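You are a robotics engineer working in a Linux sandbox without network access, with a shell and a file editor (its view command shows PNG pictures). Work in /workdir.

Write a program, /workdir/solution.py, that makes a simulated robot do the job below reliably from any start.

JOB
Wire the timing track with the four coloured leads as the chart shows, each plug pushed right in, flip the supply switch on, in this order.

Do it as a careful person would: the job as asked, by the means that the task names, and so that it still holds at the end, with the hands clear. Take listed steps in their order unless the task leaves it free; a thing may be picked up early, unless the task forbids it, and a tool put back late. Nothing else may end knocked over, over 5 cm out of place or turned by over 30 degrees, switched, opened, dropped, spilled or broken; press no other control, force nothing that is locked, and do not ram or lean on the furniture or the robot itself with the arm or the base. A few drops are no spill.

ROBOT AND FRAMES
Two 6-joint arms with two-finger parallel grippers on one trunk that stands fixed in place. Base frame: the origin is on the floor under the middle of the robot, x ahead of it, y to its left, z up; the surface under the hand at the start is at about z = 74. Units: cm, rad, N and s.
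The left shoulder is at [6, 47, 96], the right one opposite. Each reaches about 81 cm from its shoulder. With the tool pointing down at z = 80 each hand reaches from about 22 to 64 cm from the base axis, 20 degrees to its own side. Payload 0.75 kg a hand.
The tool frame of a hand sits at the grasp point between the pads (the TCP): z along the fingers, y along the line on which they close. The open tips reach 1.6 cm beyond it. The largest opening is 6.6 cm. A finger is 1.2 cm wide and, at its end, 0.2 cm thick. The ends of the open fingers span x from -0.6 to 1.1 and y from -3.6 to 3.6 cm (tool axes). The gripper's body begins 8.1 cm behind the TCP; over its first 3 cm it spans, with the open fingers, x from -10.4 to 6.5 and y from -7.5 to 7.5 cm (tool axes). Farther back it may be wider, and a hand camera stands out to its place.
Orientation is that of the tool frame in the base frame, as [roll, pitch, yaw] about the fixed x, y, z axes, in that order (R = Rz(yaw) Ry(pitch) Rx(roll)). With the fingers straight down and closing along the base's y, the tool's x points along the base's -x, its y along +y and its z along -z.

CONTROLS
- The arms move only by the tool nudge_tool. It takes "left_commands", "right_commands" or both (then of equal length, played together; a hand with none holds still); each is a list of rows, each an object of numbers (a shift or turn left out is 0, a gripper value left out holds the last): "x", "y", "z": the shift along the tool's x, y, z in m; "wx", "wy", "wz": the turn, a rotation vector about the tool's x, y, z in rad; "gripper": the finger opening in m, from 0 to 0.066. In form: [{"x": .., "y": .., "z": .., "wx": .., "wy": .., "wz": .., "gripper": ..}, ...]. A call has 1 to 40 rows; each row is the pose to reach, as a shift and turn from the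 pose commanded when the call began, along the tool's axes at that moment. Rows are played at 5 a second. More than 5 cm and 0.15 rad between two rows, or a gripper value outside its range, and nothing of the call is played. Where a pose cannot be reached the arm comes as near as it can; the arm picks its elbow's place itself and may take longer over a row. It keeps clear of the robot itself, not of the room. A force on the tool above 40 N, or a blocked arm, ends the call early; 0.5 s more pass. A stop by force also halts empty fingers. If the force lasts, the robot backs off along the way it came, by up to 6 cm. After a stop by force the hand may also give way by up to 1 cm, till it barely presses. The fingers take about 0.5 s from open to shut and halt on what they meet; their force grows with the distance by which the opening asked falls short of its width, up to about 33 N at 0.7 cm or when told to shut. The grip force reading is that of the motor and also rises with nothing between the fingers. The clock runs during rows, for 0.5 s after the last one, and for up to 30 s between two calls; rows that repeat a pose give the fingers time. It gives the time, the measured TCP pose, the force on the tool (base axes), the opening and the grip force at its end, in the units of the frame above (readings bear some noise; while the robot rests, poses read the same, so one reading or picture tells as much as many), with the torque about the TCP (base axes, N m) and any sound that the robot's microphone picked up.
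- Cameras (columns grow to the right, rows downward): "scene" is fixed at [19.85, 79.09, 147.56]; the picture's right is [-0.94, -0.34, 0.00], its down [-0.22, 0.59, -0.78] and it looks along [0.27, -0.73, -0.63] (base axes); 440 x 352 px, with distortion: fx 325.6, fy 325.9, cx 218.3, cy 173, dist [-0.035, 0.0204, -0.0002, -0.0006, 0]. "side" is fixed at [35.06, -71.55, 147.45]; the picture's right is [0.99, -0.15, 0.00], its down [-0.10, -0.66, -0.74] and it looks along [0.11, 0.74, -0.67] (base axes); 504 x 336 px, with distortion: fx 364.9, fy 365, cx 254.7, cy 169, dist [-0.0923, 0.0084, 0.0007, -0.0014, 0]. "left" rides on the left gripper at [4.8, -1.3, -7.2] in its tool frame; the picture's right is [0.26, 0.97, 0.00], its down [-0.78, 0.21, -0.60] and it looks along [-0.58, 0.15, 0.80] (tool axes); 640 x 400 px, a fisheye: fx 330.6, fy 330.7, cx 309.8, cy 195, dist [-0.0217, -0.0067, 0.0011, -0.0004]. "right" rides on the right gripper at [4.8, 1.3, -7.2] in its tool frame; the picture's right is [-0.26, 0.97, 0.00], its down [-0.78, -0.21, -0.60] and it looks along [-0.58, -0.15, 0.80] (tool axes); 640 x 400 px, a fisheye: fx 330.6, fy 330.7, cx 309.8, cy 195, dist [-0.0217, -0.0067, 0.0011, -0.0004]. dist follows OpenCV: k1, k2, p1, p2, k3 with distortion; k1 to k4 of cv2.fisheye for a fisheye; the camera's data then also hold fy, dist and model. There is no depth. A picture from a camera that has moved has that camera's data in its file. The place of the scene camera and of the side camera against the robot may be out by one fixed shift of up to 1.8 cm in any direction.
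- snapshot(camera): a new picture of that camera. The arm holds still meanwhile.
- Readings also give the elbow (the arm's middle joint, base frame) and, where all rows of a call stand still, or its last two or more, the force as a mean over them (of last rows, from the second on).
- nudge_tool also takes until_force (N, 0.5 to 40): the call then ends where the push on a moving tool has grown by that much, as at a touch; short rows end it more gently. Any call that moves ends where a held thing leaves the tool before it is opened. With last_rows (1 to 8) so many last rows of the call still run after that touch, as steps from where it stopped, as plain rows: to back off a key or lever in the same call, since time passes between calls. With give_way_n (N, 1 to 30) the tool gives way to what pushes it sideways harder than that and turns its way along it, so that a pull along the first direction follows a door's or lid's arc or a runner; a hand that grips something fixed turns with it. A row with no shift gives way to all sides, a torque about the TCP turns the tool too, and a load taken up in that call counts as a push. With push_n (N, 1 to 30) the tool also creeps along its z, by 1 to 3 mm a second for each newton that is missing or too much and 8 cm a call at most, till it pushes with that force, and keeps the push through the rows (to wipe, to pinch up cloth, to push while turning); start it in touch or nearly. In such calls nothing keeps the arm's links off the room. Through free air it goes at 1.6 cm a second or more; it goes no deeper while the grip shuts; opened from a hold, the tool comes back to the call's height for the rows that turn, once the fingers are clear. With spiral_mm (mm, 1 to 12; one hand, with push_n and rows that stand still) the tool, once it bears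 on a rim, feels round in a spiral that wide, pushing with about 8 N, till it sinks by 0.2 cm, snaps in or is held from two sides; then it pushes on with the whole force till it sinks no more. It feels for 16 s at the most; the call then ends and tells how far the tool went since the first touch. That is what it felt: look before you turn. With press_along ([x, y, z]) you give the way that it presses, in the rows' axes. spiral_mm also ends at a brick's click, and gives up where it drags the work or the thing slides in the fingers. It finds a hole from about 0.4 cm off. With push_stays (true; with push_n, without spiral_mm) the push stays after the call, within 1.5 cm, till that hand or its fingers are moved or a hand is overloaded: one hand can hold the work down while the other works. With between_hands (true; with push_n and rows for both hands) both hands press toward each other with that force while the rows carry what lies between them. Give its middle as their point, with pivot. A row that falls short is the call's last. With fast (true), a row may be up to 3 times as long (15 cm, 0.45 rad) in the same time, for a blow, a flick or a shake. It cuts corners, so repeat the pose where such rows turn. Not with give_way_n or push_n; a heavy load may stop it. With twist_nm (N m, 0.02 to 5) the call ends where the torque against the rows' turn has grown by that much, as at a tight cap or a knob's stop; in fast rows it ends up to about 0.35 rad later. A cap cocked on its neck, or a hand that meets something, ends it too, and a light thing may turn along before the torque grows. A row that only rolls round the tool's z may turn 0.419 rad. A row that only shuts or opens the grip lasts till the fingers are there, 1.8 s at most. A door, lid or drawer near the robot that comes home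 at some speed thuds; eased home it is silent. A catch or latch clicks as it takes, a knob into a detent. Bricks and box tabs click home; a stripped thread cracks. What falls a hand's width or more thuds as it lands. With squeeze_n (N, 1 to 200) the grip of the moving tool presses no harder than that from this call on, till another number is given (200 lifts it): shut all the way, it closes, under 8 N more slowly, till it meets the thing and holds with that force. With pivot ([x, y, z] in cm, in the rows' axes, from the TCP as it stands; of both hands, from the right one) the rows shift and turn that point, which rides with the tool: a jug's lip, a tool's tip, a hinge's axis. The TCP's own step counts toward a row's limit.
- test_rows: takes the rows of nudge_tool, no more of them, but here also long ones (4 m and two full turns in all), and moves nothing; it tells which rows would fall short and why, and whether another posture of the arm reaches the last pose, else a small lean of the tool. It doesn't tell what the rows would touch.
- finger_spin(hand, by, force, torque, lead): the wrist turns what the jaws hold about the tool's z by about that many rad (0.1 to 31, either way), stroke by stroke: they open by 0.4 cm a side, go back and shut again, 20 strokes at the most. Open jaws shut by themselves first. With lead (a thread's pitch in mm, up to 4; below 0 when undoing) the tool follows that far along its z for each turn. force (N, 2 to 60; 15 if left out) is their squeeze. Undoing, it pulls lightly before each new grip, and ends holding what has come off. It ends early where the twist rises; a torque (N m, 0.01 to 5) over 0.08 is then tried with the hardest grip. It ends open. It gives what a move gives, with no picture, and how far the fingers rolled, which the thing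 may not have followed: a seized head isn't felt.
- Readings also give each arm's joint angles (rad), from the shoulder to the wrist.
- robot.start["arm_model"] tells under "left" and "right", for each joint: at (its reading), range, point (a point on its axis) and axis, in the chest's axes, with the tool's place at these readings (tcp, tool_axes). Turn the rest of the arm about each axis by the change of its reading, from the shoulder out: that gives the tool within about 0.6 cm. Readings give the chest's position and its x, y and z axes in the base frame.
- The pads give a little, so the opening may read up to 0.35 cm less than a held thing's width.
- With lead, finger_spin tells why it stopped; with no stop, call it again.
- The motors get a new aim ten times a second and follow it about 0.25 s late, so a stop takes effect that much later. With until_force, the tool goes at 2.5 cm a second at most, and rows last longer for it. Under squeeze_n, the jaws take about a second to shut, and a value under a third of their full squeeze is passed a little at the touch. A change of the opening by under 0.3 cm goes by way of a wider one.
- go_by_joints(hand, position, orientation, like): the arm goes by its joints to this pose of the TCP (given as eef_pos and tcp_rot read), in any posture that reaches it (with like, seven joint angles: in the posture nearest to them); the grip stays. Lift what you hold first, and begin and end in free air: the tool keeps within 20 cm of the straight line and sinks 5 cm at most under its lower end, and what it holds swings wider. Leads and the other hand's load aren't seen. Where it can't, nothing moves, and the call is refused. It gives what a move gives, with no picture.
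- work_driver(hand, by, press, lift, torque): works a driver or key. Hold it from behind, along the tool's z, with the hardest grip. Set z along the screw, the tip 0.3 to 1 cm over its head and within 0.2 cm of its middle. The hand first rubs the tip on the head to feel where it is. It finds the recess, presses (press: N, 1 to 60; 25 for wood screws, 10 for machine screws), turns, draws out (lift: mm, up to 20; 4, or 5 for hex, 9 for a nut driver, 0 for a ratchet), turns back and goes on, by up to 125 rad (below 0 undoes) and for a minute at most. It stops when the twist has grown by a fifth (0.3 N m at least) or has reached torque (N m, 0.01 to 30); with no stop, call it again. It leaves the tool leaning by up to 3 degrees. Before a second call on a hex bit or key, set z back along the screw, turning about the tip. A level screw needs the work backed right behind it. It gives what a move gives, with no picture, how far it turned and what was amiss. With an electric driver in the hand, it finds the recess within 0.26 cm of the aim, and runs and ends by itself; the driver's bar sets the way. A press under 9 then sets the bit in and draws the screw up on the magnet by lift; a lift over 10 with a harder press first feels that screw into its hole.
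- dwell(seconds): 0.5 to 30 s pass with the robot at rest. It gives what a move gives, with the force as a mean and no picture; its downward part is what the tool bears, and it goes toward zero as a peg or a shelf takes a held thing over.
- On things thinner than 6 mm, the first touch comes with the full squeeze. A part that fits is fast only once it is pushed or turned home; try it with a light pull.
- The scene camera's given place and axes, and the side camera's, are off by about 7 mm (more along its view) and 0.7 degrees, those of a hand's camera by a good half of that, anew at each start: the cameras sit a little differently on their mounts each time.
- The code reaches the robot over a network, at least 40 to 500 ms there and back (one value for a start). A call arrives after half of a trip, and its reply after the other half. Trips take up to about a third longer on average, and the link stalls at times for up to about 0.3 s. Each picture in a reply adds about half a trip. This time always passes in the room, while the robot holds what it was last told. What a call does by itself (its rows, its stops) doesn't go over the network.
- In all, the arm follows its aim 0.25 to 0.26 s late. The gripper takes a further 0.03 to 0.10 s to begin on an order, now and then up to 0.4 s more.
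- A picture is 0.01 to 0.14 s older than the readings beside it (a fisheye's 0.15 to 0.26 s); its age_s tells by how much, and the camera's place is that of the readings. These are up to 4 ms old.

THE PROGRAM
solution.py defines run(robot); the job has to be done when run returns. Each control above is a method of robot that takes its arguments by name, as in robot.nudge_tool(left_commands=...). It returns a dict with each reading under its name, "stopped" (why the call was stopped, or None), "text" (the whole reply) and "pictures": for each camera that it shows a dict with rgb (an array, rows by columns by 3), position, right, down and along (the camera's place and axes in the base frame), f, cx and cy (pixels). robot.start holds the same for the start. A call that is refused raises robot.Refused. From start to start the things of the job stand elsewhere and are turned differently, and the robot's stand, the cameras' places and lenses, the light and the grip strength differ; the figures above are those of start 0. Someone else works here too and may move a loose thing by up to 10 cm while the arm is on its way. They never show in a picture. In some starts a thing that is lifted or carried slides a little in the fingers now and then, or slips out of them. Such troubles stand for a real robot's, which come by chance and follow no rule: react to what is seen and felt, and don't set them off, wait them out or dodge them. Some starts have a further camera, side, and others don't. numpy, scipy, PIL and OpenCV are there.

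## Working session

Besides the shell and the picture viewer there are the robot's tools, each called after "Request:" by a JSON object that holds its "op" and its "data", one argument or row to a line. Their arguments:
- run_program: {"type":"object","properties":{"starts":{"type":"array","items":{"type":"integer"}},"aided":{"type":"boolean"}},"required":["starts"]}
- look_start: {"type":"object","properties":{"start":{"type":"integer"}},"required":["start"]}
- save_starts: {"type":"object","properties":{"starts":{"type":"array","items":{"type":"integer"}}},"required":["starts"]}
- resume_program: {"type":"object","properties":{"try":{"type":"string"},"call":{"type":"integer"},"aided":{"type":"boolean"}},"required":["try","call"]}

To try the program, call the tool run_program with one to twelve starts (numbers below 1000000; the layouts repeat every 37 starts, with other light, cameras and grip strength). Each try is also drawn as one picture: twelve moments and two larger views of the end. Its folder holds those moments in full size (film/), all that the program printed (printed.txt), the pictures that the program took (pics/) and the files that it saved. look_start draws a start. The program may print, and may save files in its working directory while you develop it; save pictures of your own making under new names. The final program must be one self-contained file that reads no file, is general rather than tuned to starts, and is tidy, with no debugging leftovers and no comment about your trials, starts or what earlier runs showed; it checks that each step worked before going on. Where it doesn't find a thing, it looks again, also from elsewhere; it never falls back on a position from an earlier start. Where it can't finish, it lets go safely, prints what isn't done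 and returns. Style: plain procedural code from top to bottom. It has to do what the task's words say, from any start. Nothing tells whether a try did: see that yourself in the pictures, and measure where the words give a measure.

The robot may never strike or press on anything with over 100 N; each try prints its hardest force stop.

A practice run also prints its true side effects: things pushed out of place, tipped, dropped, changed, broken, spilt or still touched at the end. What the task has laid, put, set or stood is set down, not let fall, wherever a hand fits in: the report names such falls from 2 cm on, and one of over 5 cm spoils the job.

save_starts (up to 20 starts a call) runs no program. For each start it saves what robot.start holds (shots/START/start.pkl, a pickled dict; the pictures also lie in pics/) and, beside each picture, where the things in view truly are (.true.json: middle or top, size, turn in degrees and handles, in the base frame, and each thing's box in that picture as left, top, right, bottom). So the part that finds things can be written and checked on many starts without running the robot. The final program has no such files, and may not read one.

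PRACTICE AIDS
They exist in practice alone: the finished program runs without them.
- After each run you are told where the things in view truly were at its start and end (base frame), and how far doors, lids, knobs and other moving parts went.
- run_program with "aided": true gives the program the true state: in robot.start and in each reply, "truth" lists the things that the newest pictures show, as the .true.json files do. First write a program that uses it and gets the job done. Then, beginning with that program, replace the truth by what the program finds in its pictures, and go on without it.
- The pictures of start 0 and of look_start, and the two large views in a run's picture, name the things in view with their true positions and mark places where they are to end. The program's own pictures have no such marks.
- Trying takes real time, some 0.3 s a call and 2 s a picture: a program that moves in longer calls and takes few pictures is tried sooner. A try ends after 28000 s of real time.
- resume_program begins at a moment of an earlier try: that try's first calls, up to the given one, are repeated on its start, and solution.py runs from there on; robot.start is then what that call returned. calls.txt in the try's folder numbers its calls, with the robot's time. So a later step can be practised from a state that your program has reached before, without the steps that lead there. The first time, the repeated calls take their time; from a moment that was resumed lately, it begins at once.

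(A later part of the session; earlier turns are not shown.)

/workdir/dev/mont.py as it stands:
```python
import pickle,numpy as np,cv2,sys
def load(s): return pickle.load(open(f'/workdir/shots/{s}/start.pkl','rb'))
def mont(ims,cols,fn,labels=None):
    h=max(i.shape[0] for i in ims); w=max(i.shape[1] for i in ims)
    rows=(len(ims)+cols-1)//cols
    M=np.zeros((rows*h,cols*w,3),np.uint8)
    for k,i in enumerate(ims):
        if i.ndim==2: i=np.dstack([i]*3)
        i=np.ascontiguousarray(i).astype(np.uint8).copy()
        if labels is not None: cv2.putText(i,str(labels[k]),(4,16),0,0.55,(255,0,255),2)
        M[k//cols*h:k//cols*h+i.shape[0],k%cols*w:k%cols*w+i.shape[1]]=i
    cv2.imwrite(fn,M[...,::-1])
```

View /workdir/view/m_scene2.png

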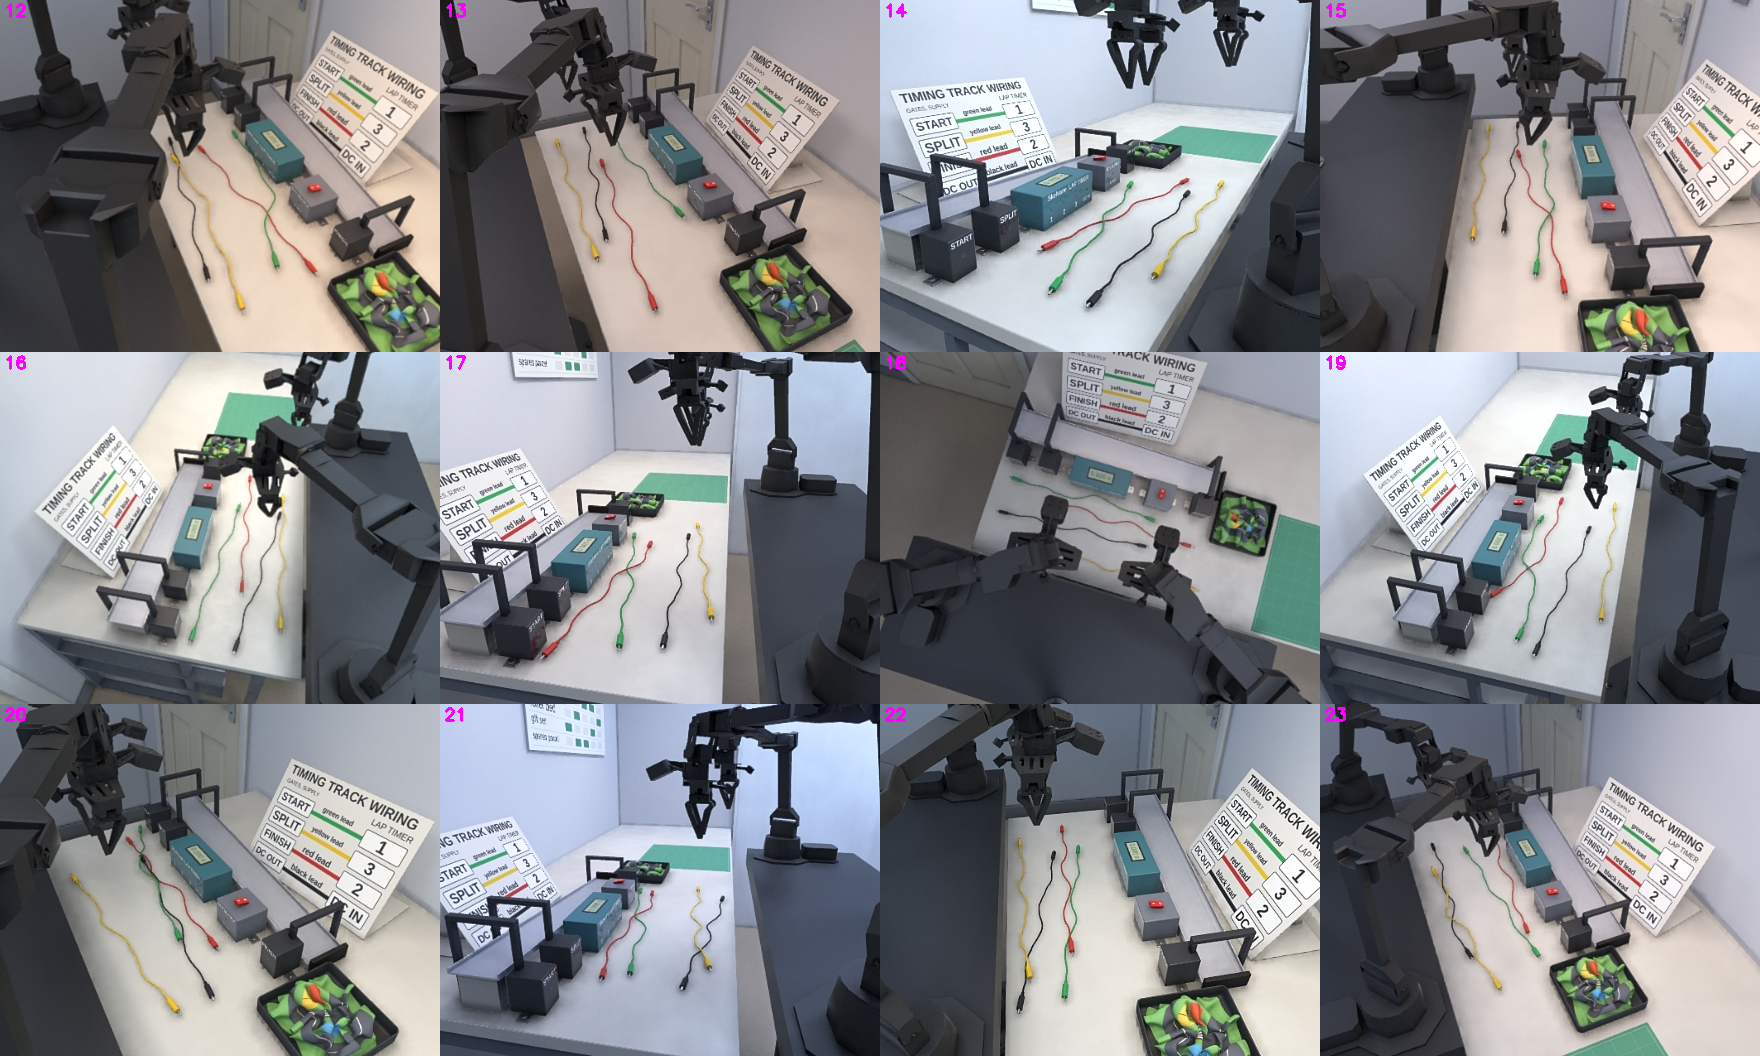

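View /workdir/view/m_scene3.png

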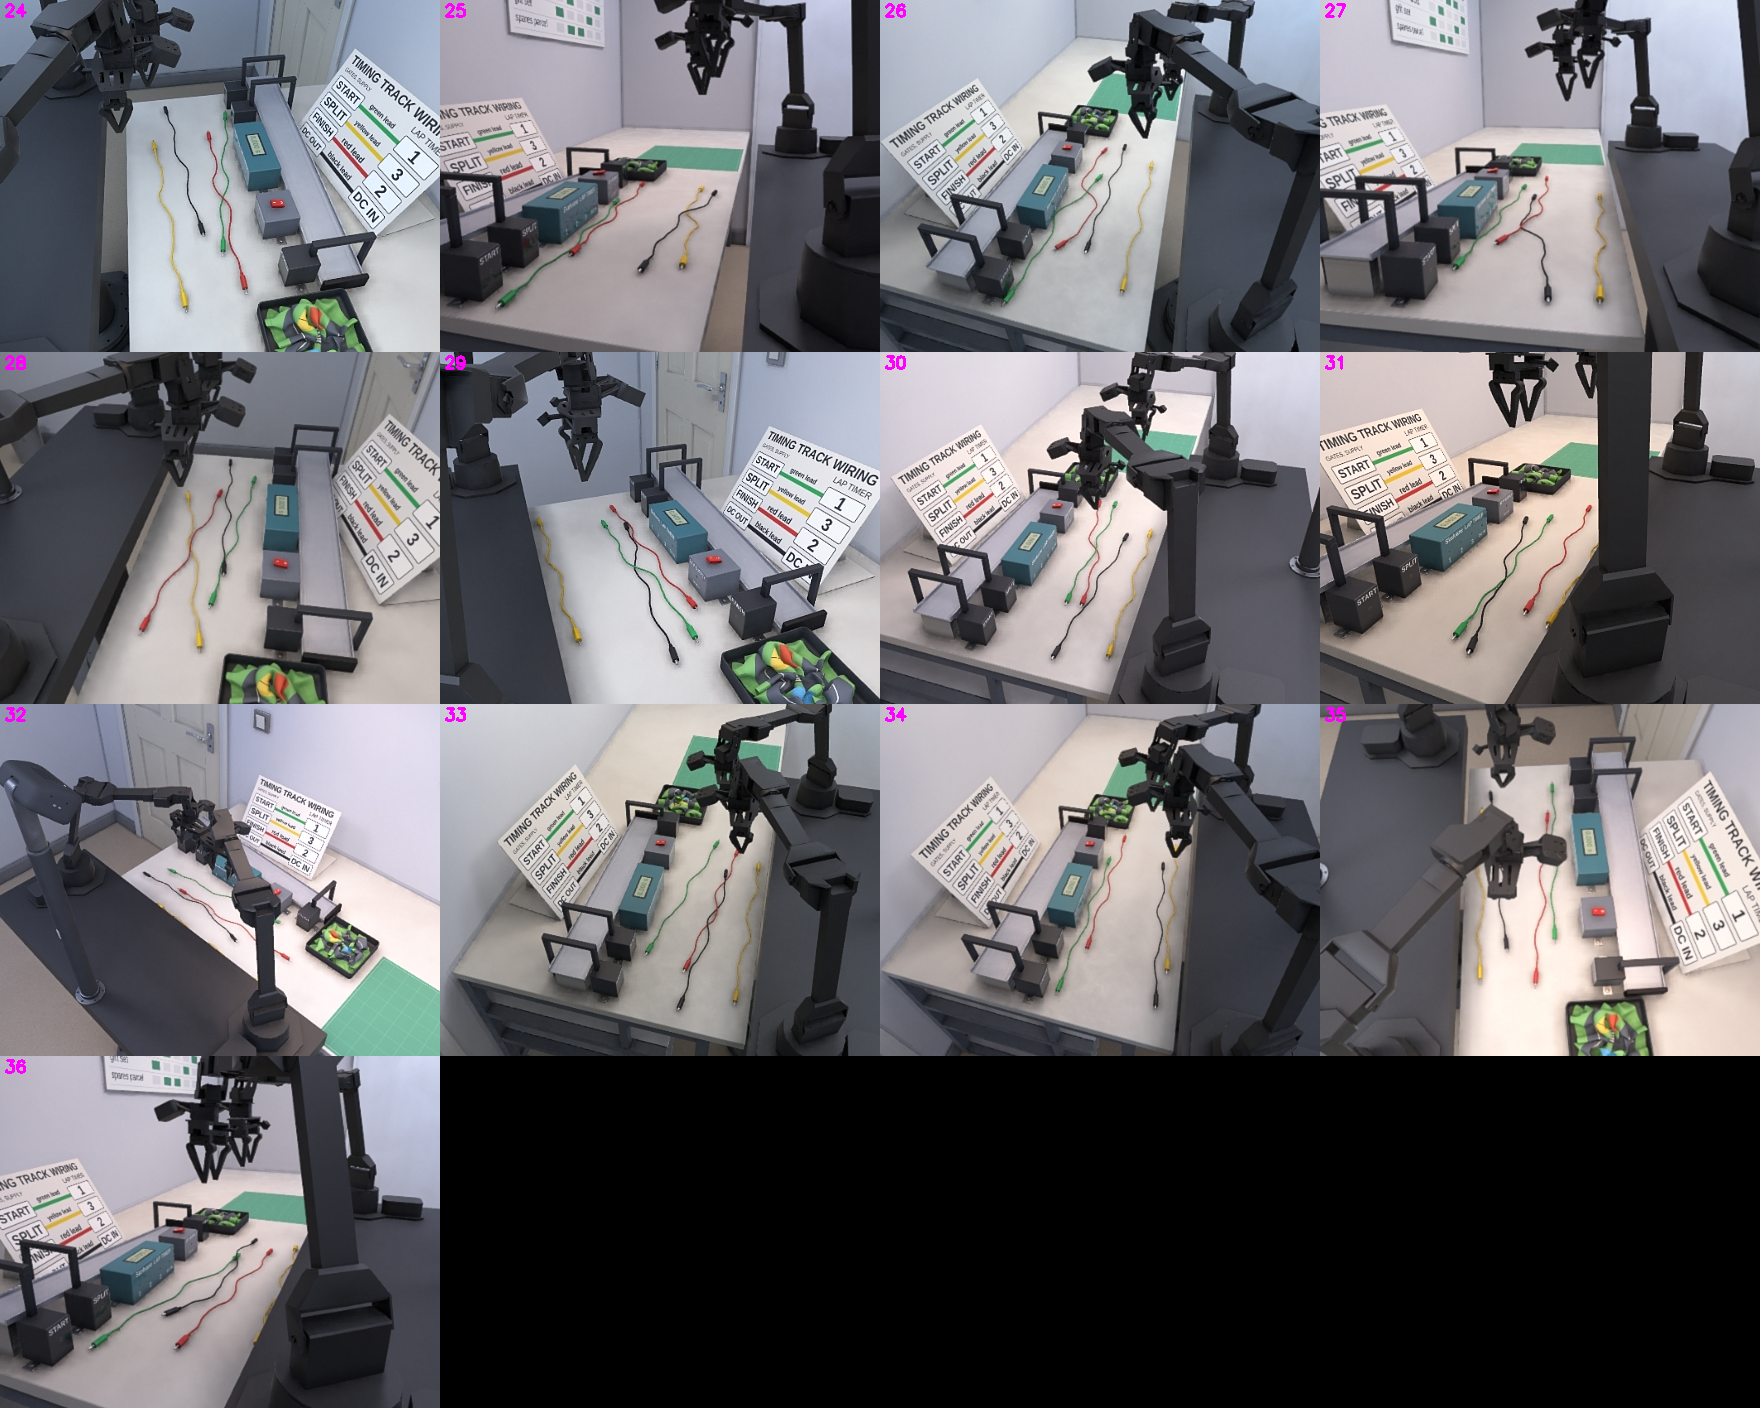

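```bash
cd /workdir; cat > solution.py <<'E'
import numpy as np, pickle, time, os
from scipy.spatial.transform import Rotation as Rot
LOG=[]
def tool_rot(yaw,tilt):
    return Rot.from_euler('z',yaw).as_matrix()@Rot.from_euler('y',-tilt).as_matrix()@np.diag([-1.,1,-1])
def run(robot):
    cmd={}
    r=robot.start
    print(os.getcwd(), [k for k in r])
    for h in ('left','right'):
        cmd[h]=(np.array(r[h+'_eef_pos']),Rot.from_euler('xyz',r[h+'_tcp_rot']).as_matrix())
    def move(h,p,R,grip=None,step=3.0,hold=1,**kw):
        p0,R0=cmd[h]; p=np.array(p,float)
        d=R0.T@(p-p0); w=Rot.from_matrix(R0.T@R).as_rotvec()
        n=int(max(1,np.ceil(np.linalg.norm(d)/step),np.ceil(np.linalg.norm(w)/0.12)))
        rows=[]
        for i in list(range(1,n+1))+[n]*hold:
            row=dict(zip(('x','y','z','wx','wy','wz'),map(float,np.r_[d/100,w]*i/n)))
            if grip is not None: row['gripper']=grip/100
            rows.append(row)
        t=time.time()
        r=robot.nudge_tool(**{h+'_commands':rows},**kw)
        cmd[h]=(p,R)
        Rm=Rot.from_euler('xyz',r[h+'_tcp_rot']).as_matrix()
        print('move',h,p,'n',n,'err',np.round(np.array(r[h+'_eef_pos'])-p,2),np.round(np.degrees(Rot.from_matrix(Rm@R.T).as_rotvec()),2),'F',r[h+'_contact_force'],r['stopped'],'t',r['t'],'real %.1f'%(time.time()-t),list(r['pictures']))
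        LOG.append(('move',h,p,R,r))
        return r
    def snap(c):
        t=time.time()
        r=robot.snapshot(camera=c); LOG.append(('snap',c,r)); print('snap',c,r.get('t'),'real %.1f'%(time.time()-t))
        return r
    a=np.radians(30)
    r=move('left',[36,22,95],tool_rot(0,a)); print(r['text'])
    r=snap('left'); print(r['text']); print([k for k in r])
    for y in (36,25,12,4):
        move('left',[44,y,80],tool_rot(0,a)); snap('left')
    for y in (4,12,25,36):
        move('left',[49,y,79],tool_rot(0,a)); snap('left')
    snap('scene'); snap('side')
    move('left',[49,36,79],tool_rot(0,a),grip=1.2); snap('left')
    move('left',[36,36,95],tool_rot(0,a),grip=0); snap('left')
    move('right',[36,-15,95],tool_rot(0,a)); snap('right')
    for y in (-27,-13,-2):
        move('right',[44,y,80],tool_rot(0,a)); snap('right')
    for y in (-2,-13,-27):
        move('right',[49,y,79],tool_rot(0,a)); r=snap('right')
    print(r.get('truth'))
    move('right',[36,-27,95],tool_rot(0,a),grip=0); snap('right')
    pickle.dump(LOG,open('log.pkl','wb'))
E
```

```text
(no output)
```

Request:
{"op": "run_program", "data": {
  "starts": [0],
  "aided": true
}}

```text
start 0: the program ran to its end; ended at 41 s after 40 calls; force stops 0; side effects: none; picture: runs/003_start0/film.png
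truly, at the start (base frame, cm): yellow lead middle [30.1, -3.3, 74.2]; yellow plug middle [29.0, 21.9, 74.6], turned 3.0 degrees; yellow plug middle [31.3, -28.5, 74.6], turned 3.0 degrees; black lead middle [34.3, 14.4, 74.2]; black plug middle [32.6, 39.4, 74.6], turned 4.0 degrees; black plug middle [36.1, -10.6, 74.6], turned 4.0 degrees; red lead middle [48.9, 1.6, 74.2]; red plug middle [48.8, 26.9, 74.6], turned 0.0 degrees; red plug middle [49.0, -23.6, 74.6], turned 0.0 degrees; green lead middle [43.0, 11.1, 74.2]; green plug middle [39.8, 36.2, 74.6], turned 7.0 degrees; green plug middle [46.2, -13.9, 74.6], turned 7.0 degrees; supply switch middle [59.1, -13.0, 81.5], turned to -12.0 degrees (shut -12.0, open 12.0)
truly, at the end (base frame, cm): yellow lead middle [30.1, -3.3, 74.2]; yellow plug middle [29.0, 21.9, 74.6], turned 3.0 degrees; yellow plug middle [31.3, -28.5, 74.6], turned 3.0 degrees; black lead middle [34.3, 14.4, 74.2]; black plug middle [32.6, 39.4, 74.6], turned 4.0 degrees; black plug middle [36.1, -10.6, 74.6], turned 4.0 degrees; red lead middle [48.9, 1.6, 74.2]; red plug middle [48.8, 26.9, 74.6], turned 0.0 degrees; red plug middle [49.0, -23.6, 74.6], turned 0.0 degrees; green lead middle [43.0, 11.1, 74.2]; green plug middle [39.8, 36.2, 74.6], turned 7.0 degrees; green plug middle [46.2, -13.9, 74.6], turned 7.0 degrees; supply switch middle [59.1, -13.0, 81.5], turned to -12.0 degrees (shut -12.0, open 12.0); playmat middle [58.5, -43.3, 76.0], its own corners [[51.8, -34.4, 74.5], [50.1, -51.7, 74.5], [62.9, -49.3, 74.5], [63.8, -34.4, 74.5]], 27% lying open; mat tray middle [58.5, -43.5, 75.7], turned -90.0 degrees
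truly, parts that move: supply switch turns from -12 (shut) to 12 (open) degrees: -12 at the start, -12 to -12 on the way, -12 at the end
1.2, -25.9, 74.6], [29.1, 19.4, 74.6]], 'top_z': 74.6}, {'name': 'yellow plug', 'centre': [29.0, 21.9, 74.6], 'size': [1.3, 1.3, 5.3], 'yaw': 3.0, 'tilt': 90, 'foot_top_z': [73.8, 75.4]}, {'name': 'yellow plug', 'centre': [31.3, -28.5, 74.6], 'size': [1.3, 1.3, 5.3], 'yaw': 3.0, 'tilt': 90, 'foot_top_z': [73.8, 75.4]}, {'name': 'black lead', 'centre': [34.3, 14.4, 74.2], 'corners': [[32.7, 37.0, 74.6], [35.9, -8.2, 74.6], [35.9, -8.2, 74.6], [32.7, 37.0, 74.6]], 'top_z': 74.6}, {'name': 'black plug', 'centre': [32.6, 39.4, 74.6], 'size': [1.3, 1.3, 4.8], 'yaw': 4.0, 'tilt': 90, 'foot_top_z': [73.8, 75.4]}, {'name': 'black plug', 'centre': [36.1, -10.6, 74.6], 'size': [1.3, 1.3, 4.8], 'yaw': 4.0, 'tilt': 90, 'foot_top_z': [73.8, 75.4]}, {'name': 'red lead', 'centre': [48.9, 1.6, 74.2], 'corners': [[48.8, 24.3, 74.6], [49.0, -21.1, 74.6], [49.0, -21.1, 74.6], [48.8, 24.3, 74.6]], 'top_z': 74.6}, {'name': 'red plug', 'centre': [48.8, 26.9, 74.6], 'size': [1.3, 1.3, 5.3], 'yaw': 0.0, 'tilt': 90, 'foot_top_z': [73.8, 75.4]}, {'name': 'red plug', 'centre': [49.0, -23.6, 74.6], 'size': [1.3, 1.3, 5.3], 'yaw': 0.0, 'tilt': 90, 'foot_top_z': [73.8, 75.4]}, {'name': 'green lead', 'centre': [43.0, 11.1, 74.2], 'corners': [[40.1, 33.6, 74.6], [45.9, -11.4, 74.6], [45.9, -11.4, 74.6], [40.1, 33.6, 74.6]], 'top_z': 74.6}, {'name': 'green plug', 'centre': [39.8, 36.2, 74.6], 'size': [1.3, 1.3, 5.3], 'yaw': 7.0, 'tilt': 90, 'foot_top_z': [73.8, 75.4]}, {'name': 'green plug', 'centre': [46.2, -13.9, 74.6], 'size': [1.3, 1.3, 5.3], 'yaw': 7.0, 'tilt': 90, 'foot_top_z': [73.8, 75.4]}, {'name': 'supply switch', 'centre': [59.1, -13.0, 81.5], 'handles': [[59.1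, -13.0, 81.9]], 'moves': 'turns', 'axis': [0.0, -1.0, 0.0], 'pivot': [59.0, -13.0, 81.2], 'now': -12.0, 'shut_open': [-12.0, 12.0]}, {'name': 'playmat', 'centre': [58.5, -43.3, 76.0], 'corners': [[51.8, -34.4, 74.5], [50.1, -51.7, 74.5], [63.7, -51.8, 74.7], [65.7, -35.8, 76.0]], 'top_z': 79.9, 'own_corners': [[51.8, -34.4, 74.5], [50.1, -51.7, 74.5], [62.9, -49.3, 74.5], [63.8, -34.4, 74.5]], 'lies_open': 0.27}, {'name': 'mat tray', 'centre': [58.5, -43.5, 75.7], 'size': [19.0, 19.0, 3.5], 'yaw': -90.0, 'tilt': 0, 'foot_top_z': [74.0, 77.5]}, {'name': 'wiring chart', 'centre': [89.4, -6.7, 87.3], 'size': [42.0, 19.3, 26.5], 'yaw': -87.0, 'tilt': 0, 'foot_top_z': [74.0, 100.5]}]
move right [ 36. -27.  95.] n 7 err [ 0.29 -0.05 -0.19] [ 0.53  0.09 -0.59] F [7.3, 4.9, -1.1] None t 40.2 real 1.1 []
snap right None real 0.9
```

```bash
cd /workdir; ls runs runs/003_start0 runs/003_start0/*/; cut -c1-400 runs/003_start0/printed.txt; head -5 runs/003_start0/calls.txt | cut -c1-300
```

```text
runs:
003_start0

runs/003_start0:
calls.txt
film
film.png
log.pkl
pics
printed.txt
solution.py

runs/003_start0/film/:
00_0s.png
01_5s.png
02_5s.png
03_11s.png
04_16s.png
05_19s.png
06_19s.png
07_25s.png
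08_32s.png
09_38s.png
10_38s.png
11_41s.png

runs/003_start0/pics/:
000_left.json
000_left.png
000_right.json
000_right.png
000_scene.json
000_scene.png
000_side.json
000_side.png
002_left.json
002_left.png
004_left.json
004_left.png
007_left.json
007_left.png
009_left.json
009_left.png
012_left.json
012_left.png
014_left.json
014_left.png
016_left.json
016_left.png
019_left.json
019_left.png
021_left.json
021_left.png
022_scene.json
022_scene.png
023_side.json
023_side.png
025_left.json
025_left.png
027_left.json
027_left.png
030_right.json
030_right.png
032_right.json
032_right.png
034_right.json
034_right.png
037_right.json
037_right.png
039_right.json
039_right.png
041_right.json
041_right.png
044_right.json
044_right.png
046_right.json
046_right.png
/workdir/runs/003_start0 ['stopped', 'text', 't', 'left_eef_pos', 'left_tcp_rot', 'left_contact_force', 'left_wrist_torque', 'left_gripper_width', 'left_finger_force', 'left_joint angles', 'left_elbow', 'right_eef_pos', 'right_tcp_rot', 'right_contact_force', 'right_wrist_torque', 'right_gripper_width', 'right_finger_force', 'right_joint angles', 'right_elbow', 'chest position', 'chest axes', 'tru
move left [36. 22. 95.] n 7 err [-0.16 -0.33  0.17] [-0.43  0.32 -0.45] F [2.0, -3.1, 2.3] None t 2.2 real 1.2 []
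t: 2.2
left_eef_pos: [35.84, 21.67, 95.17]
left_tcp_rot: [-3.133, 0.518, 3.138]
left_contact_force: [2.0, -3.1, 2.3]
left_wrist_torque: [0.1, 0.1, -0.01]
left_gripper_width: 6.58
left_finger_force: 0.1
left_joint angles: [0.899, -0.021, 0.0, 2.061, -0.543, 0.829, 1.21]
left_elbow: [9.56, 42.68, 125.8]
right_eef_pos: [31.58, -15.89, 108.04]
right_tcp_rot: [-3.126, -0.014, -3.138]
right_contact_force: [-1.8, -2.3, -2.0]
right_wrist_torque: [0.1, -0.07, -0.01]
right_gripper_width: 6.6
right_finger_force: 0.0
right_joint angles: [0.881, 0.169, 0.0, 1.288, 0.002, 1.707, 0.878]
right_elbow: [13.2, -38.36, 124.48]
left joints allow a turn about the tool's z of: [4.189, -1.745]
chest position: [-0.01, 0.0, 96.0]
chest axes: [[1.0, 0.0, 0.0], [0.0, 1.0, 0.0], [0.0, 0.0, 1.0]]
snap left None real 1.5
taken
['stopped', 'text', 'taken', 'truth', 'pictures']
move left [44. 36. 80.] n 8 err [-0.03 -0.52  0.26] [-0.97 -0.14 -0.13] F [-0.1, -1.5, 2.9] None t 5.0 real 1.2 []
snap left None real 1.1
move left [44. 25. 80.] n 4 err [-0.27  0.02  0.03] [-0.63  0.37  0.25] F [-6.2, 5.7, 2.4] None t 6.9 real 1.0 []
snap left None real 1.0
move left [44. 12. 80.] n 5 err [-0.15  0.2   0.03] [-0.33  0.38  0.3 ] F [-6.1, 7.5, 2.9] None t 9.1 real 1.0 []
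snap left None real 1.0
move left [44.  4. 80.] n 3 err [-0.04  0.12  0.03] [-0.08  0.32  0.45] F [-6.4, 10.0, 2.6] None t 10.8 real 0.8 []
snap left None real 1.2
move left [49.  4. 79.] n 2 err [-0.19  0.13 -0.14] [-0.18  0.49  0.28] F [-8.3, 11.5, 2.1] None t 12.4 real 0.7 []
snap left None real 0.9
move left [49. 12. 79.] n 3 err [-0.31 -0.03 -1.09] [ 0.43  1.12 -0.08] F [8.2, -8.4, -5.0] None t 14.2 real 0.8 []
snap left None real 1.0
move left [49. 25. 79.] n 5 err [-0.26 -0.25 -0.74] [-0.23  1.06  0.25] F [6.4, -5.2, -5.8] None t 16.3 real 1.0 []
snap left None real 1.1
move left [49. 36. 79.] n 4 err [-0.24 -0.33 -0.73] [-0.63  1.12  0.25] F [6.1, -2.3, -6.6] None t 18.3 real 0.9 []
snap left None real 1.0
snap scene None real 0.5
snap side None real 0.7
move left [49. 36. 79.] n 1 err [-0.42 -0.26 -0.78] [-0.64  1.4   0.54] F [3.4, -0.9, -6.2] None t 20.6 real 0.8 []
snap left None real 1.2
move left [36. 36. 95.] n 7 err [ 0.08 -0.07 -0.17] [-0.78  0.2   0.45] F [6.0, -3.0, -0.7] None t 23.2 real 1.5 []
snap left None real 1.0
move right [ 36. -15.  95.] n 5 err [ 0.29 -0.02  0.56] [ 0.62 -0.31 -0.47] F [3.0, 0.8, 4.8] None t 25.3 real 0.9 []
snap right None real 1.1
move right [ 44. -27.  80.] n 7 err [0.24 0.56 0.5 ] [ 0.77 -0.43  0.13] F [1.2, 2.3, 2.8] None t 27.8 real 1.3 []
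snap right None real 1.0
move right [ 44. -13.  80.] n 5 err [-0.03 -0.16  0.11] [ 0.18  0.09 -0.5 ] F [-6.2, -7.6, 2.5] None t 29.9 real 1.1 []
snap right None real 1.0
move right [44. -2. 80.] n 4 err [ 0.08 -0.26 -0.04] [-0.08  0.09 -0.54] F [-8.1, -12.7, 2.2] None t 31.9 real 1.1 []
snap right None real 1.2
move right [49. -2. 79.] n 2 err [-0.03 -0.03 -0.09] [-0.08  0.21 -0.37] F [-9.1, -14.1, 2.1] None t 33.4 real 0.7 []
snap right None real 1.0
move right [ 49. -13.  79.] n 4 err [-0.19  0.15 -0.95] [-0.63  0.89  0.02] F [8.3, 8.2, -4.9] None t 35.4 real 1.0 []
snap right None real 1.2
move right [ 49. -27.  79.] n 5 err [-0.09  0.41 -0.62] [-0.03  0.66  0.19] F [8.3, 5.6, -4.3] None t 37.6 real 1.0 []
snap right None real 1.1
[{'name': 'yellow lead', 'centre': [30.1, -3.3, 74.2], 'corners': [[29.1, 19.4, 74.6], [31.2, -25.9, 74.6], [31.2, -25.9, 74.6], [29.1, 19.4, 74.6]], 'top_z': 74.6}, {'name': 'yellow plug', 'centre': [29.0, 21.9, 74.6], 'size': [1.3, 1.3, 5.3], 'yaw': 3.0, 'tilt': 90, 'foot_top_z': [73.8, 75.4]}, {'name': 'yellow plug', 'centre': [31.3, -28.5, 74.6], 'size': [1.3, 1.3, 5.3], 'yaw': 3.0, 'tilt': 90
move right [ 36. -27.  95.] n 7 err [ 0.29 -0.05 -0.19] [ 0.53  0.09 -0.59] F [7.3, 4.9, -1.1] None t 40.2 real 1.1 []
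snap right None real 0.9
1 2.2 s nudge_tool
2 2.4 s snapshot
3 5.0 s nudge_tool
4 5.2 s snapshot
5 6.9 s nudge_tool
```

```bash
cd /workdir/dev; python3 -c "
from mont import *
L=pickle.load(open('../runs/003_start0/log.pkl','rb'))
S=[l[2]['pictures'][l[1]]['rgb'][::-1,::-1] for l in L if l[0]=='snap' and l[1] in('left','right')]
print(len(S))
mont([S[i] for i in (1,3,5,6,8,9,13,15,17)],3,'../view/a.png')
"
```

```text
19
```

View /workdir/view/a.png

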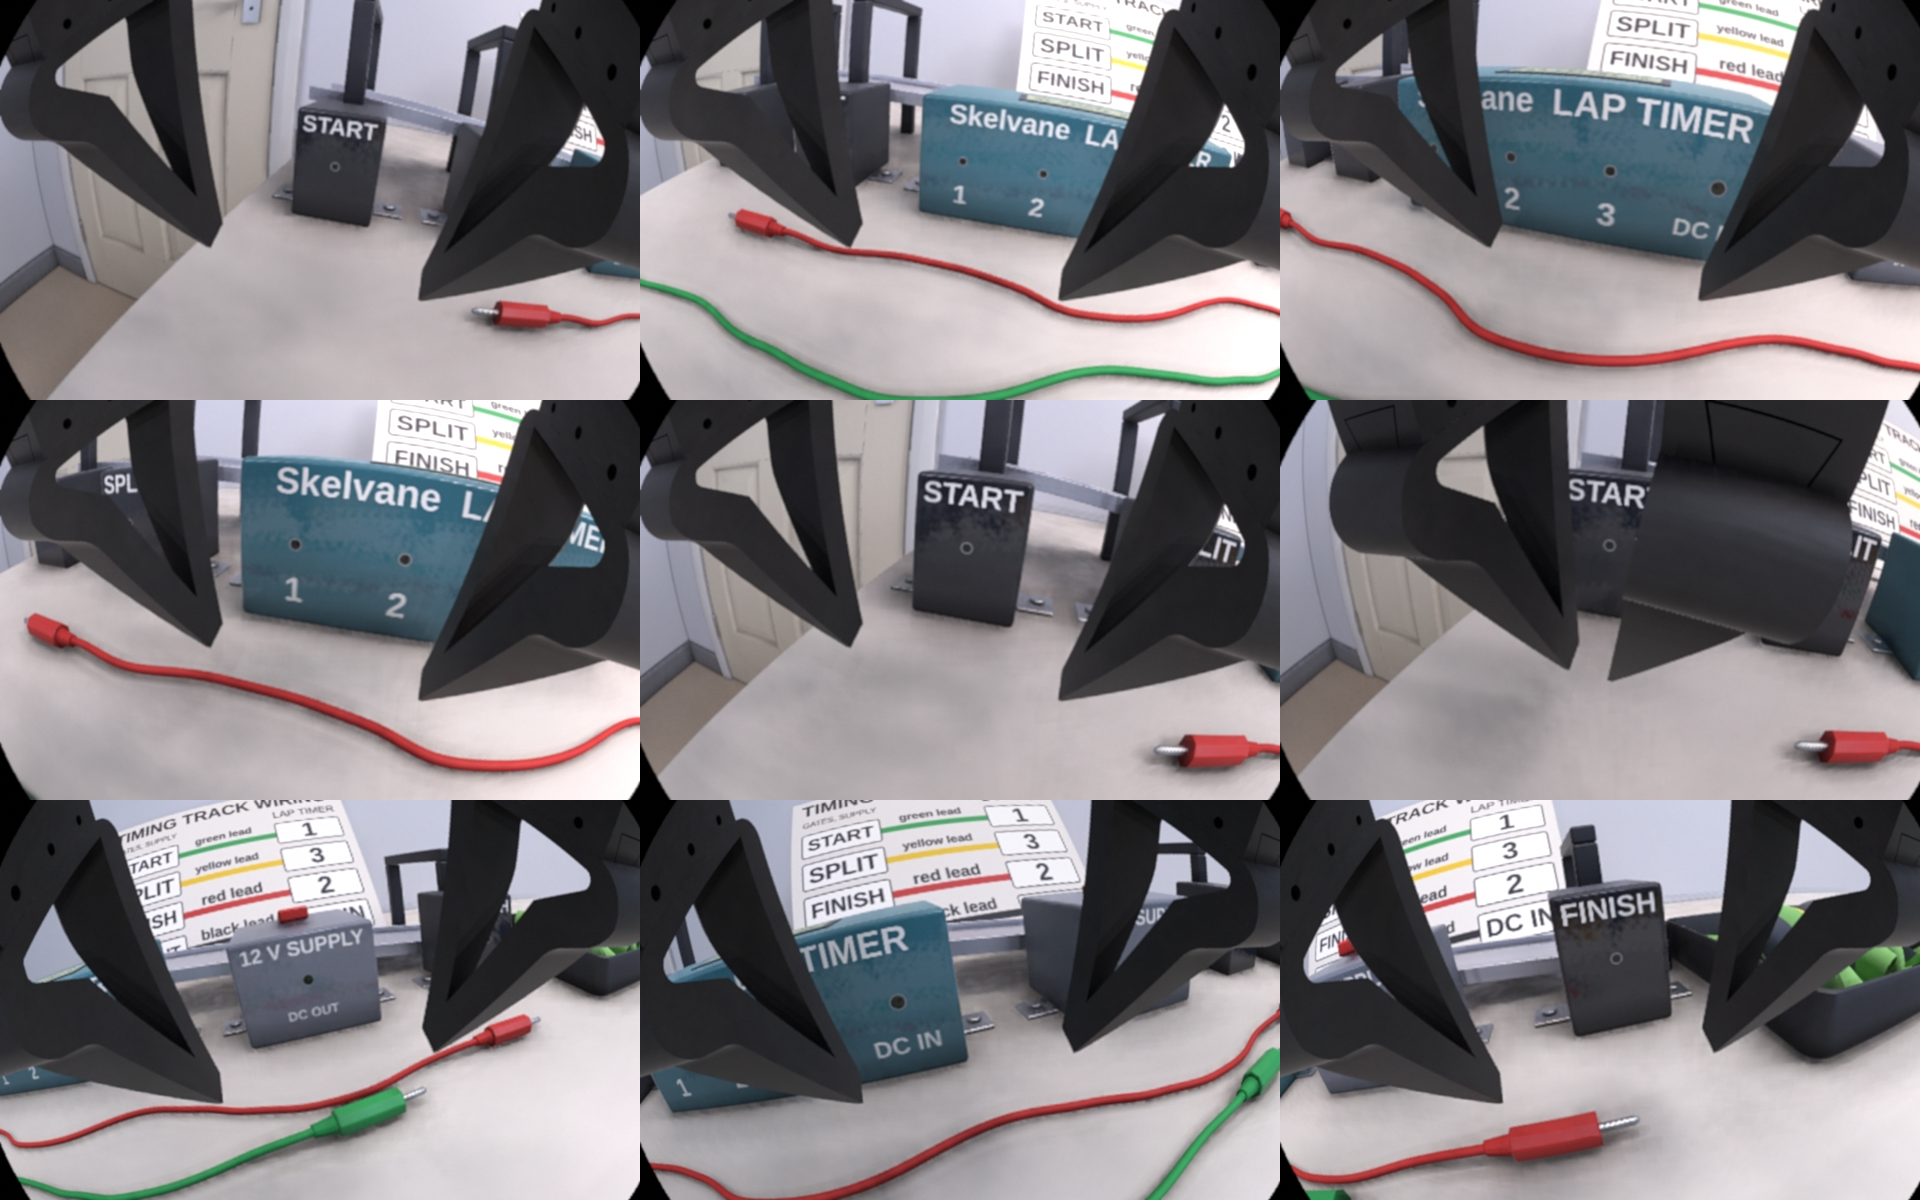

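```bash
cd /workdir/dev; python3 -c "
from mont import *
L=pickle.load(open('../runs/003_start0/log.pkl','rb'))
S=[l[2]['pictures'][l[1]]['rgb'][::-1,::-1] for l in L if l[0]=='snap' and l[1] in('left','right')]
z=lambda i,x,y,w=200,h=150,k=3: cv2.resize(S[i][y:y+h,x:x+w],None,fx=k,fy=k,interpolation=cv2.INTER_CUBIC)
mont([z(8,230,70),z(5,200,80),z(17,180,250),z(9,160,50,300,250,2),z(10,160,50,300,250,2),z(18,160,50,300,250,2)],3,'../view/a.png')
"
```

```text
(no output)
```

View /workdir/view/a.png

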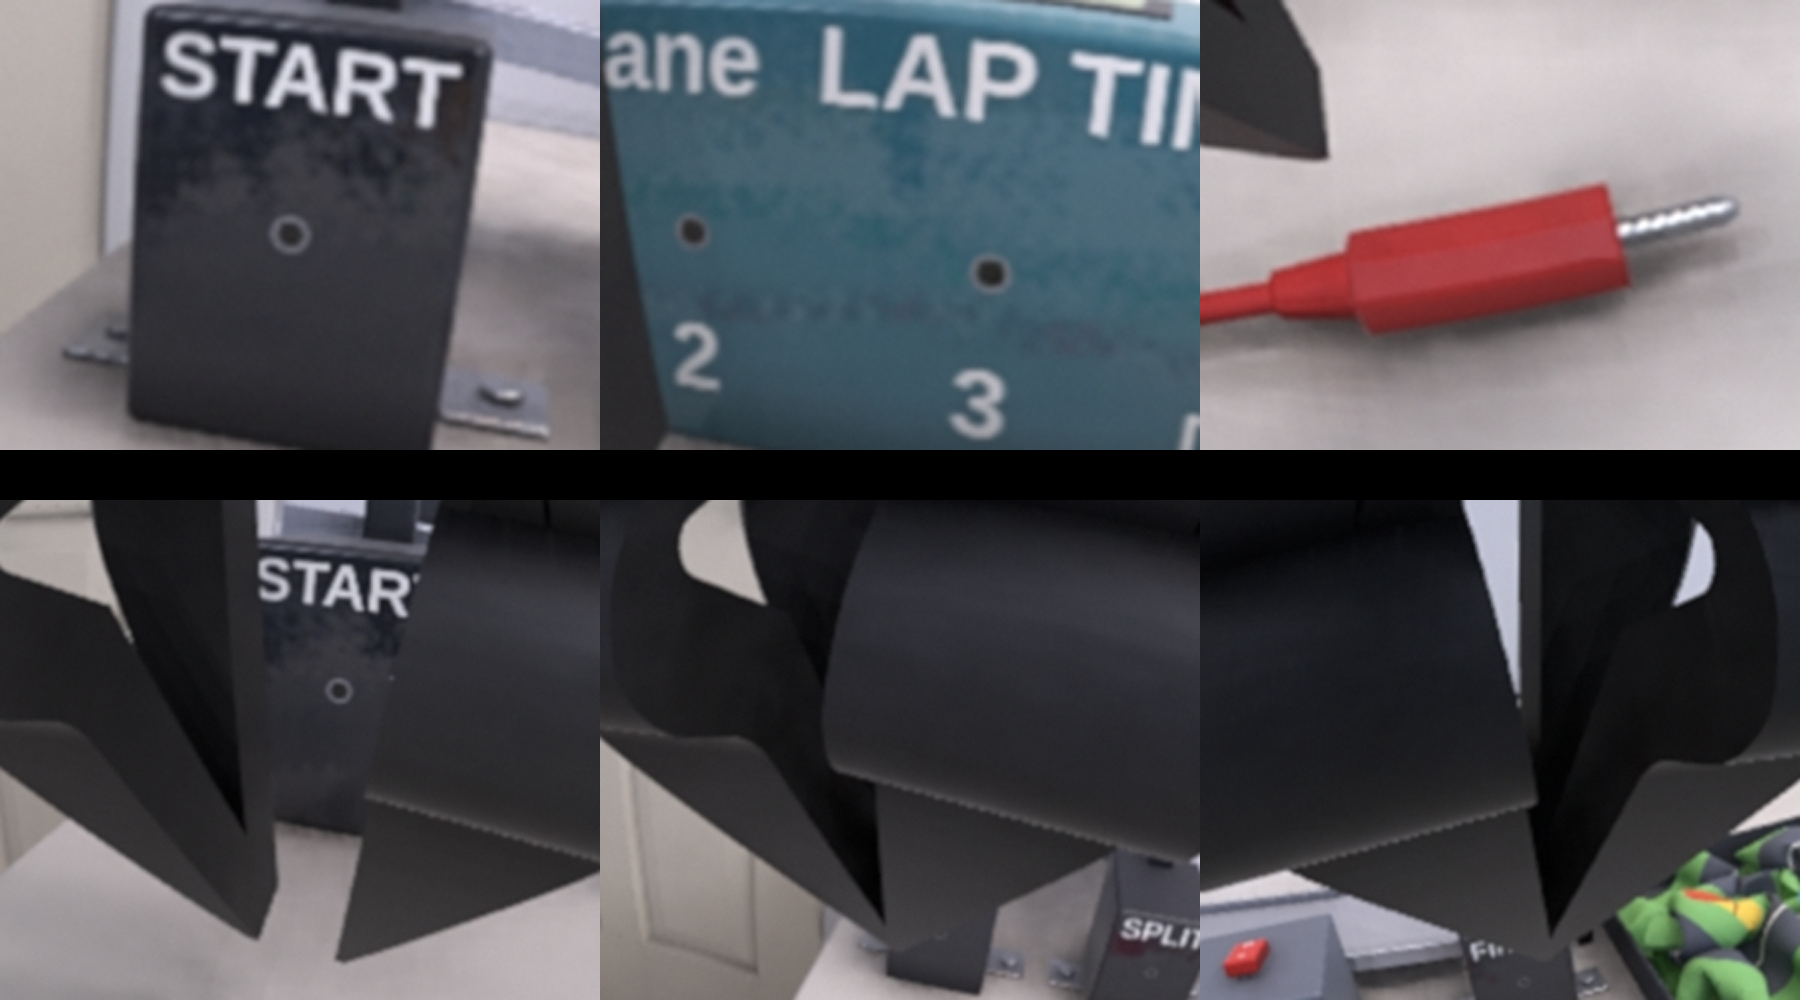

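```bash
cd /workdir/dev; cat > kin.py <<'E'
import numpy as np
from scipy.spatial.transform import Rotation as Rot
import cv2
J=[0,1,3,4,5,6]
def rv(v): return cv2.Rodrigues(np.asarray(v,float))[0]
def logr(R): return Rot.from_matrix(R).as_rotvec()
def model(start,h):
    m=start['arm_model'][h]; c=np.array(start['chest position'])
    ax=np.array(m['axis'])[J]; ax/=np.linalg.norm(ax,axis=1)[:,None]
    return dict(at=np.array(m['at'])[J],rng=np.array(m['range'])[J],pt=np.array(m['point'])[J]+c,ax=ax,p=np.array(m['tcp'])+c,R=Rot.from_matrix(np.array(m['tool_axes']).T).as_matrix())
def fk(m,q,jac=False):
    R=np.eye(3);t=np.zeros(3);A=[];P=[]
    for a,p,d in zip(m['ax'],m['pt'],q-m['at']):
        A.append(R@a);P.append(R@p+t)
        r=rv(a*d); t=t+R@(p-r@p); R=R@r
    p=R@m['p']+t; R=R@m['R']
    if jac:
        A=np.array(A);P=np.array(P)
        return p,R,np.vstack([np.cross(A,p-P).T,A.T])
    return p,R
def ik(m,p,R,q):
    q=np.array(q,float)
    for i in range(30):
        p1,R1,Jc=fk(m,q,True)
        e=np.r_[p-p1,logr(R@R1.T)]
        dq=np.linalg.solve(Jc,e); q+=dq*min(1,0.3/max(1e-9,abs(dq).max()))
        if abs(dq).max()<1e-6:break
    return q
E
python3 -c "
from kin import *; from mont import *
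np.set_printoptions(precision=3,suppress=True,linewidth=200)
L=pickle.load(open('../runs/003_start0/log.pkl','rb')); s=load(0)
for l in L:
  if l[0]!='move': continue
  _,h,p,R,r=l; m=model(s,h); q=np.array(r[h+'_joint angles'])[J]
  p1,R1,Jc=fk(m,q,True); Rm=Rot.from_euler('xyz',r[h+'_tcp_rot']).as_matrix()
  qc=ik(m,p,R,q)
  tau=Jc[:3].T@r[h+'_contact_force']/100+Jc[3:].T@r[h+'_wrist_torque']
  print(h[0],p1-r[h+'_eef_pos'],logr(R1@Rm.T),'cmd-q mrad',np.round((qc-q)*1000),'tau',tau.round(2))
"
```

```text
l [ 0.017 -0.01   0.04 ] [-0.001 -0.001  0.   ] cmd-q mrad [ -4.   2.   7. -14.  -1.  12.] tau [ 0.43 -0.77 -1.76 -0.23 -0.67 -0.06]
l [-0.063 -0.018 -0.004] [ 0.002  0.001 -0.002] cmd-q mrad [ -9.   8.  -1. -28.   9.  17.] tau [ 0.55 -1.16 -0.87 -0.08 -0.18 -0.03]
l [ 0.018 -0.081  0.017] [-0.002 -0.001 -0.   ] cmd-q mrad [  0.   7.  -8. -16.   9.   5.] tau [-0.78  0.2   2.74  0.31  1.1   0.04]
l [-0.05  -0.033  0.041] [-0.    -0.     0.001] cmd-q mrad [  1.   8. -10.  -9.   3.  -1.] tau [-0.69 -0.02  2.67  0.33  1.51  0.02]
l [0.004 0.002 0.042] [-0.002 -0.     0.001] cmd-q mrad [ 2.  4. -3. -8. -3. -1.] tau [-1.02  0.29  2.95  0.29  2.01  0.03]
l [0.007 0.004 0.033] [ 0.001 -0.     0.002] cmd-q mrad [ 1.  3. -8. -8. -0. -3.] tau [-1.39  1.01  3.53  0.29  2.46  0.07]
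l [-0.013 -0.043  0.033] [ 0.    -0.001  0.001] cmd-q mrad [ -3. -22.   8. -15.  -1.   8.] tau [ 0.72  0.75 -2.6  -0.3  -1.78 -0.07]
l [-0.017 -0.04   0.017] [-0.001 -0.001  0.001] cmd-q mrad [ -5. -17.   7. -28.   2.  12.] tau [ 0.64  1.42 -1.63  0.01 -0.99  0.11]
l [ 0.003 -0.001 -0.015] [-0.001 -0.001  0.001] cmd-q mrad [ -4. -19.   5. -47.   7.  30.] tau [ 0.18  1.85 -0.95 -0.   -0.41  0.04]
l [-0.035  0.017 -0.031] [ 0.     0.001 -0.001] cmd-q mrad [ -4. -17.   1. -69.   3.  49.] tau [ 0.    2.02  0.03  0.05 -0.25  0.04]
l [-0.002 -0.006 -0.016] [-0.     0.001  0.002] cmd-q mrad [  6.  -7.   0. -14.   9.  -0.] tau [ 0.24 -0.   -2.01 -0.13 -1.25  0.04]
r [-0.006  0.025  0.05 ] [0.002 0.001 0.001] cmd-q mrad [ 7.  8.  9. -5. -3.  3.] tau [-0.7  -1.92 -2.08 -0.69 -0.32 -0.07]
r [-0.017 -0.005 -0.02 ] [-0.    -0.     0.001] cmd-q mrad [ -5.   6.  11. -18.   2.  14.] tau [ 0.63 -1.48 -1.61 -0.2  -0.39 -0.06]
r [-0.051 -0.019 -0.031] [-0.001  0.001  0.   ] cmd-q mrad [ 1.  5. -6. -3. -1. -5.] tau [-0.79  0.21  2.86  0.4   1.52  0.06]
r [-0.025  0.03   0.034] [ 0.001 -0.     0.001] cmd-q mrad [ 3.  3. -6.  0. -1. -6.] tau [-1.22  1.03  3.93  0.47  2.66  0.05]
r [-0.008 -0.036 -0.017] [ 0.001  0.002 -0.001] cmd-q mrad [ 1. -3.  3. -5. -6. -2.] tau [-2.    1.44  4.01  0.22  3.03  0.08]
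r [-0.017 -0.032 -0.035] [ 0.001  0.    -0.   ] cmd-q mrad [ -3. -24.  13. -12.  -5.   9.] tau [ 0.71  0.68 -2.67 -0.31 -1.78 -0.07]
r [-0.043  0.026 -0.013] [-0.     0.002  0.002] cmd-q mrad [ -8. -19.  12. -22.  -1.  18.] tau [ 0.69  0.34 -2.83 -0.25 -1.28 -0.02]
r [ 0.027 -0.023  0.032] [ 0.    -0.001  0.   ] cmd-q mrad [12. -7.  2. -4. 12. -2.] tau [ 0.    0.14 -2.53 -0.39 -1.51  0.08]
```

```bash
cd /workdir; cat > dev/exp_base.py <<'E'
import numpy as np, pickle, time, os, cv2
from scipy.spatial.transform import Rotation as Rot
np.set_printoptions(precision=2,suppress=True,linewidth=200)
LOG=[]
cmd={}; last={}
def tool_rot(yaw,tilt):
    return Rot.from_euler('z',yaw).as_matrix()@Rot.from_euler('y',-tilt).as_matrix()@np.diag([-1.,1,-1])
def pose(h): 
    r=last['r']; return np.array(r[h+'_eef_pos']),Rot.from_euler('xyz',r[h+'_tcp_rot']).as_matrix()
def play(h,poses,grip=None,quiet=False,**kw):
    p0,R0=cmd[h]; rows=[]
    for p,R in poses:
        d=R0.T@(p-p0); w=Rot.from_matrix(R0.T@R).as_rotvec()
        row=dict(zip(('x','y','z','wx','wy','wz'),map(float,np.r_[d/100,w])))
        if grip is not None: row['gripper']=grip/100
        rows.append(row)
    r=RB.nudge_tool(**{h+'_commands':rows},**kw); last['r']=r
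    cmd[h]=(p,R); pm,Rm=pose(h)
    if not quiet: print('move',h,p,'n',len(rows),'err',pm-p,np.degrees(Rot.from_matrix(Rm@R.T).as_rotvec()),'F',r[h+'_contact_force'],'w',r[h+'_gripper_width'],r['stopped'],'t',r['t'],[l for l in r['text'].split('\n') if not l.startswith(('left','right','t:','chest'))])
    LOG.append(('move',h,p,R,r))
    return r
def move(h,p,R,grip=None,step=3.0,hold=1,**kw):
    p0,R0=cmd[h]; p=np.array(p,float)
    w=Rot.from_matrix(R0.T@R).as_rotvec()
    n=int(max(1,np.ceil(np.linalg.norm(p-p0)/step),np.ceil(np.linalg.norm(w)/0.12)))
    return play(h,[(p0+(p-p0)*i/n,R0@Rot.from_rotvec(w*i/n).as_matrix()) for i in list(range(1,n+1))+[n]*hold],grip,**kw)
def snap(c,tag=''):
    r=RB.snapshot(camera=c); LOG.append(('snap',c,r,last['r'],tag)); return r
def run(robot):
    global RB
    RB=robot; last['r']=robot.start
    for h in ('left','right'): cmd[h]=pose(h)
    try: main(robot)
    finally: pickle.dump(LOG,open('log.pkl','wb'))
E
cat dev/exp_base.py dev/kin.py > solution.py; cat >> solution.py <<'E'
def main(robot):
    R=tool_rot(0,np.radians(20)); h='left'
    p=np.array([48,12,82.])
    move(h,p,R)
    for i in range(3):
        r=robot.dwell(seconds=2); print(r['left_eef_pos'],r['left_contact_force'])
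    for ax in range(3):
        for d in [1]*8+[-1]*12+[1]*4:
            p=p.copy(); p[ax]+=0.15*d; move(h,p,R,hold=0)
    m=model(robot.start,h)
    q=ik(m,p,R,np.array(last['r'][h+'_joint angles'])[J])
    for j in range(6):
        for d in [1]*7+[-1]*12+[1]*5:
            q[j]+=0.005*d; play(h,[fk(m,q)],quiet=True)
E
```

```text
(no output)
```

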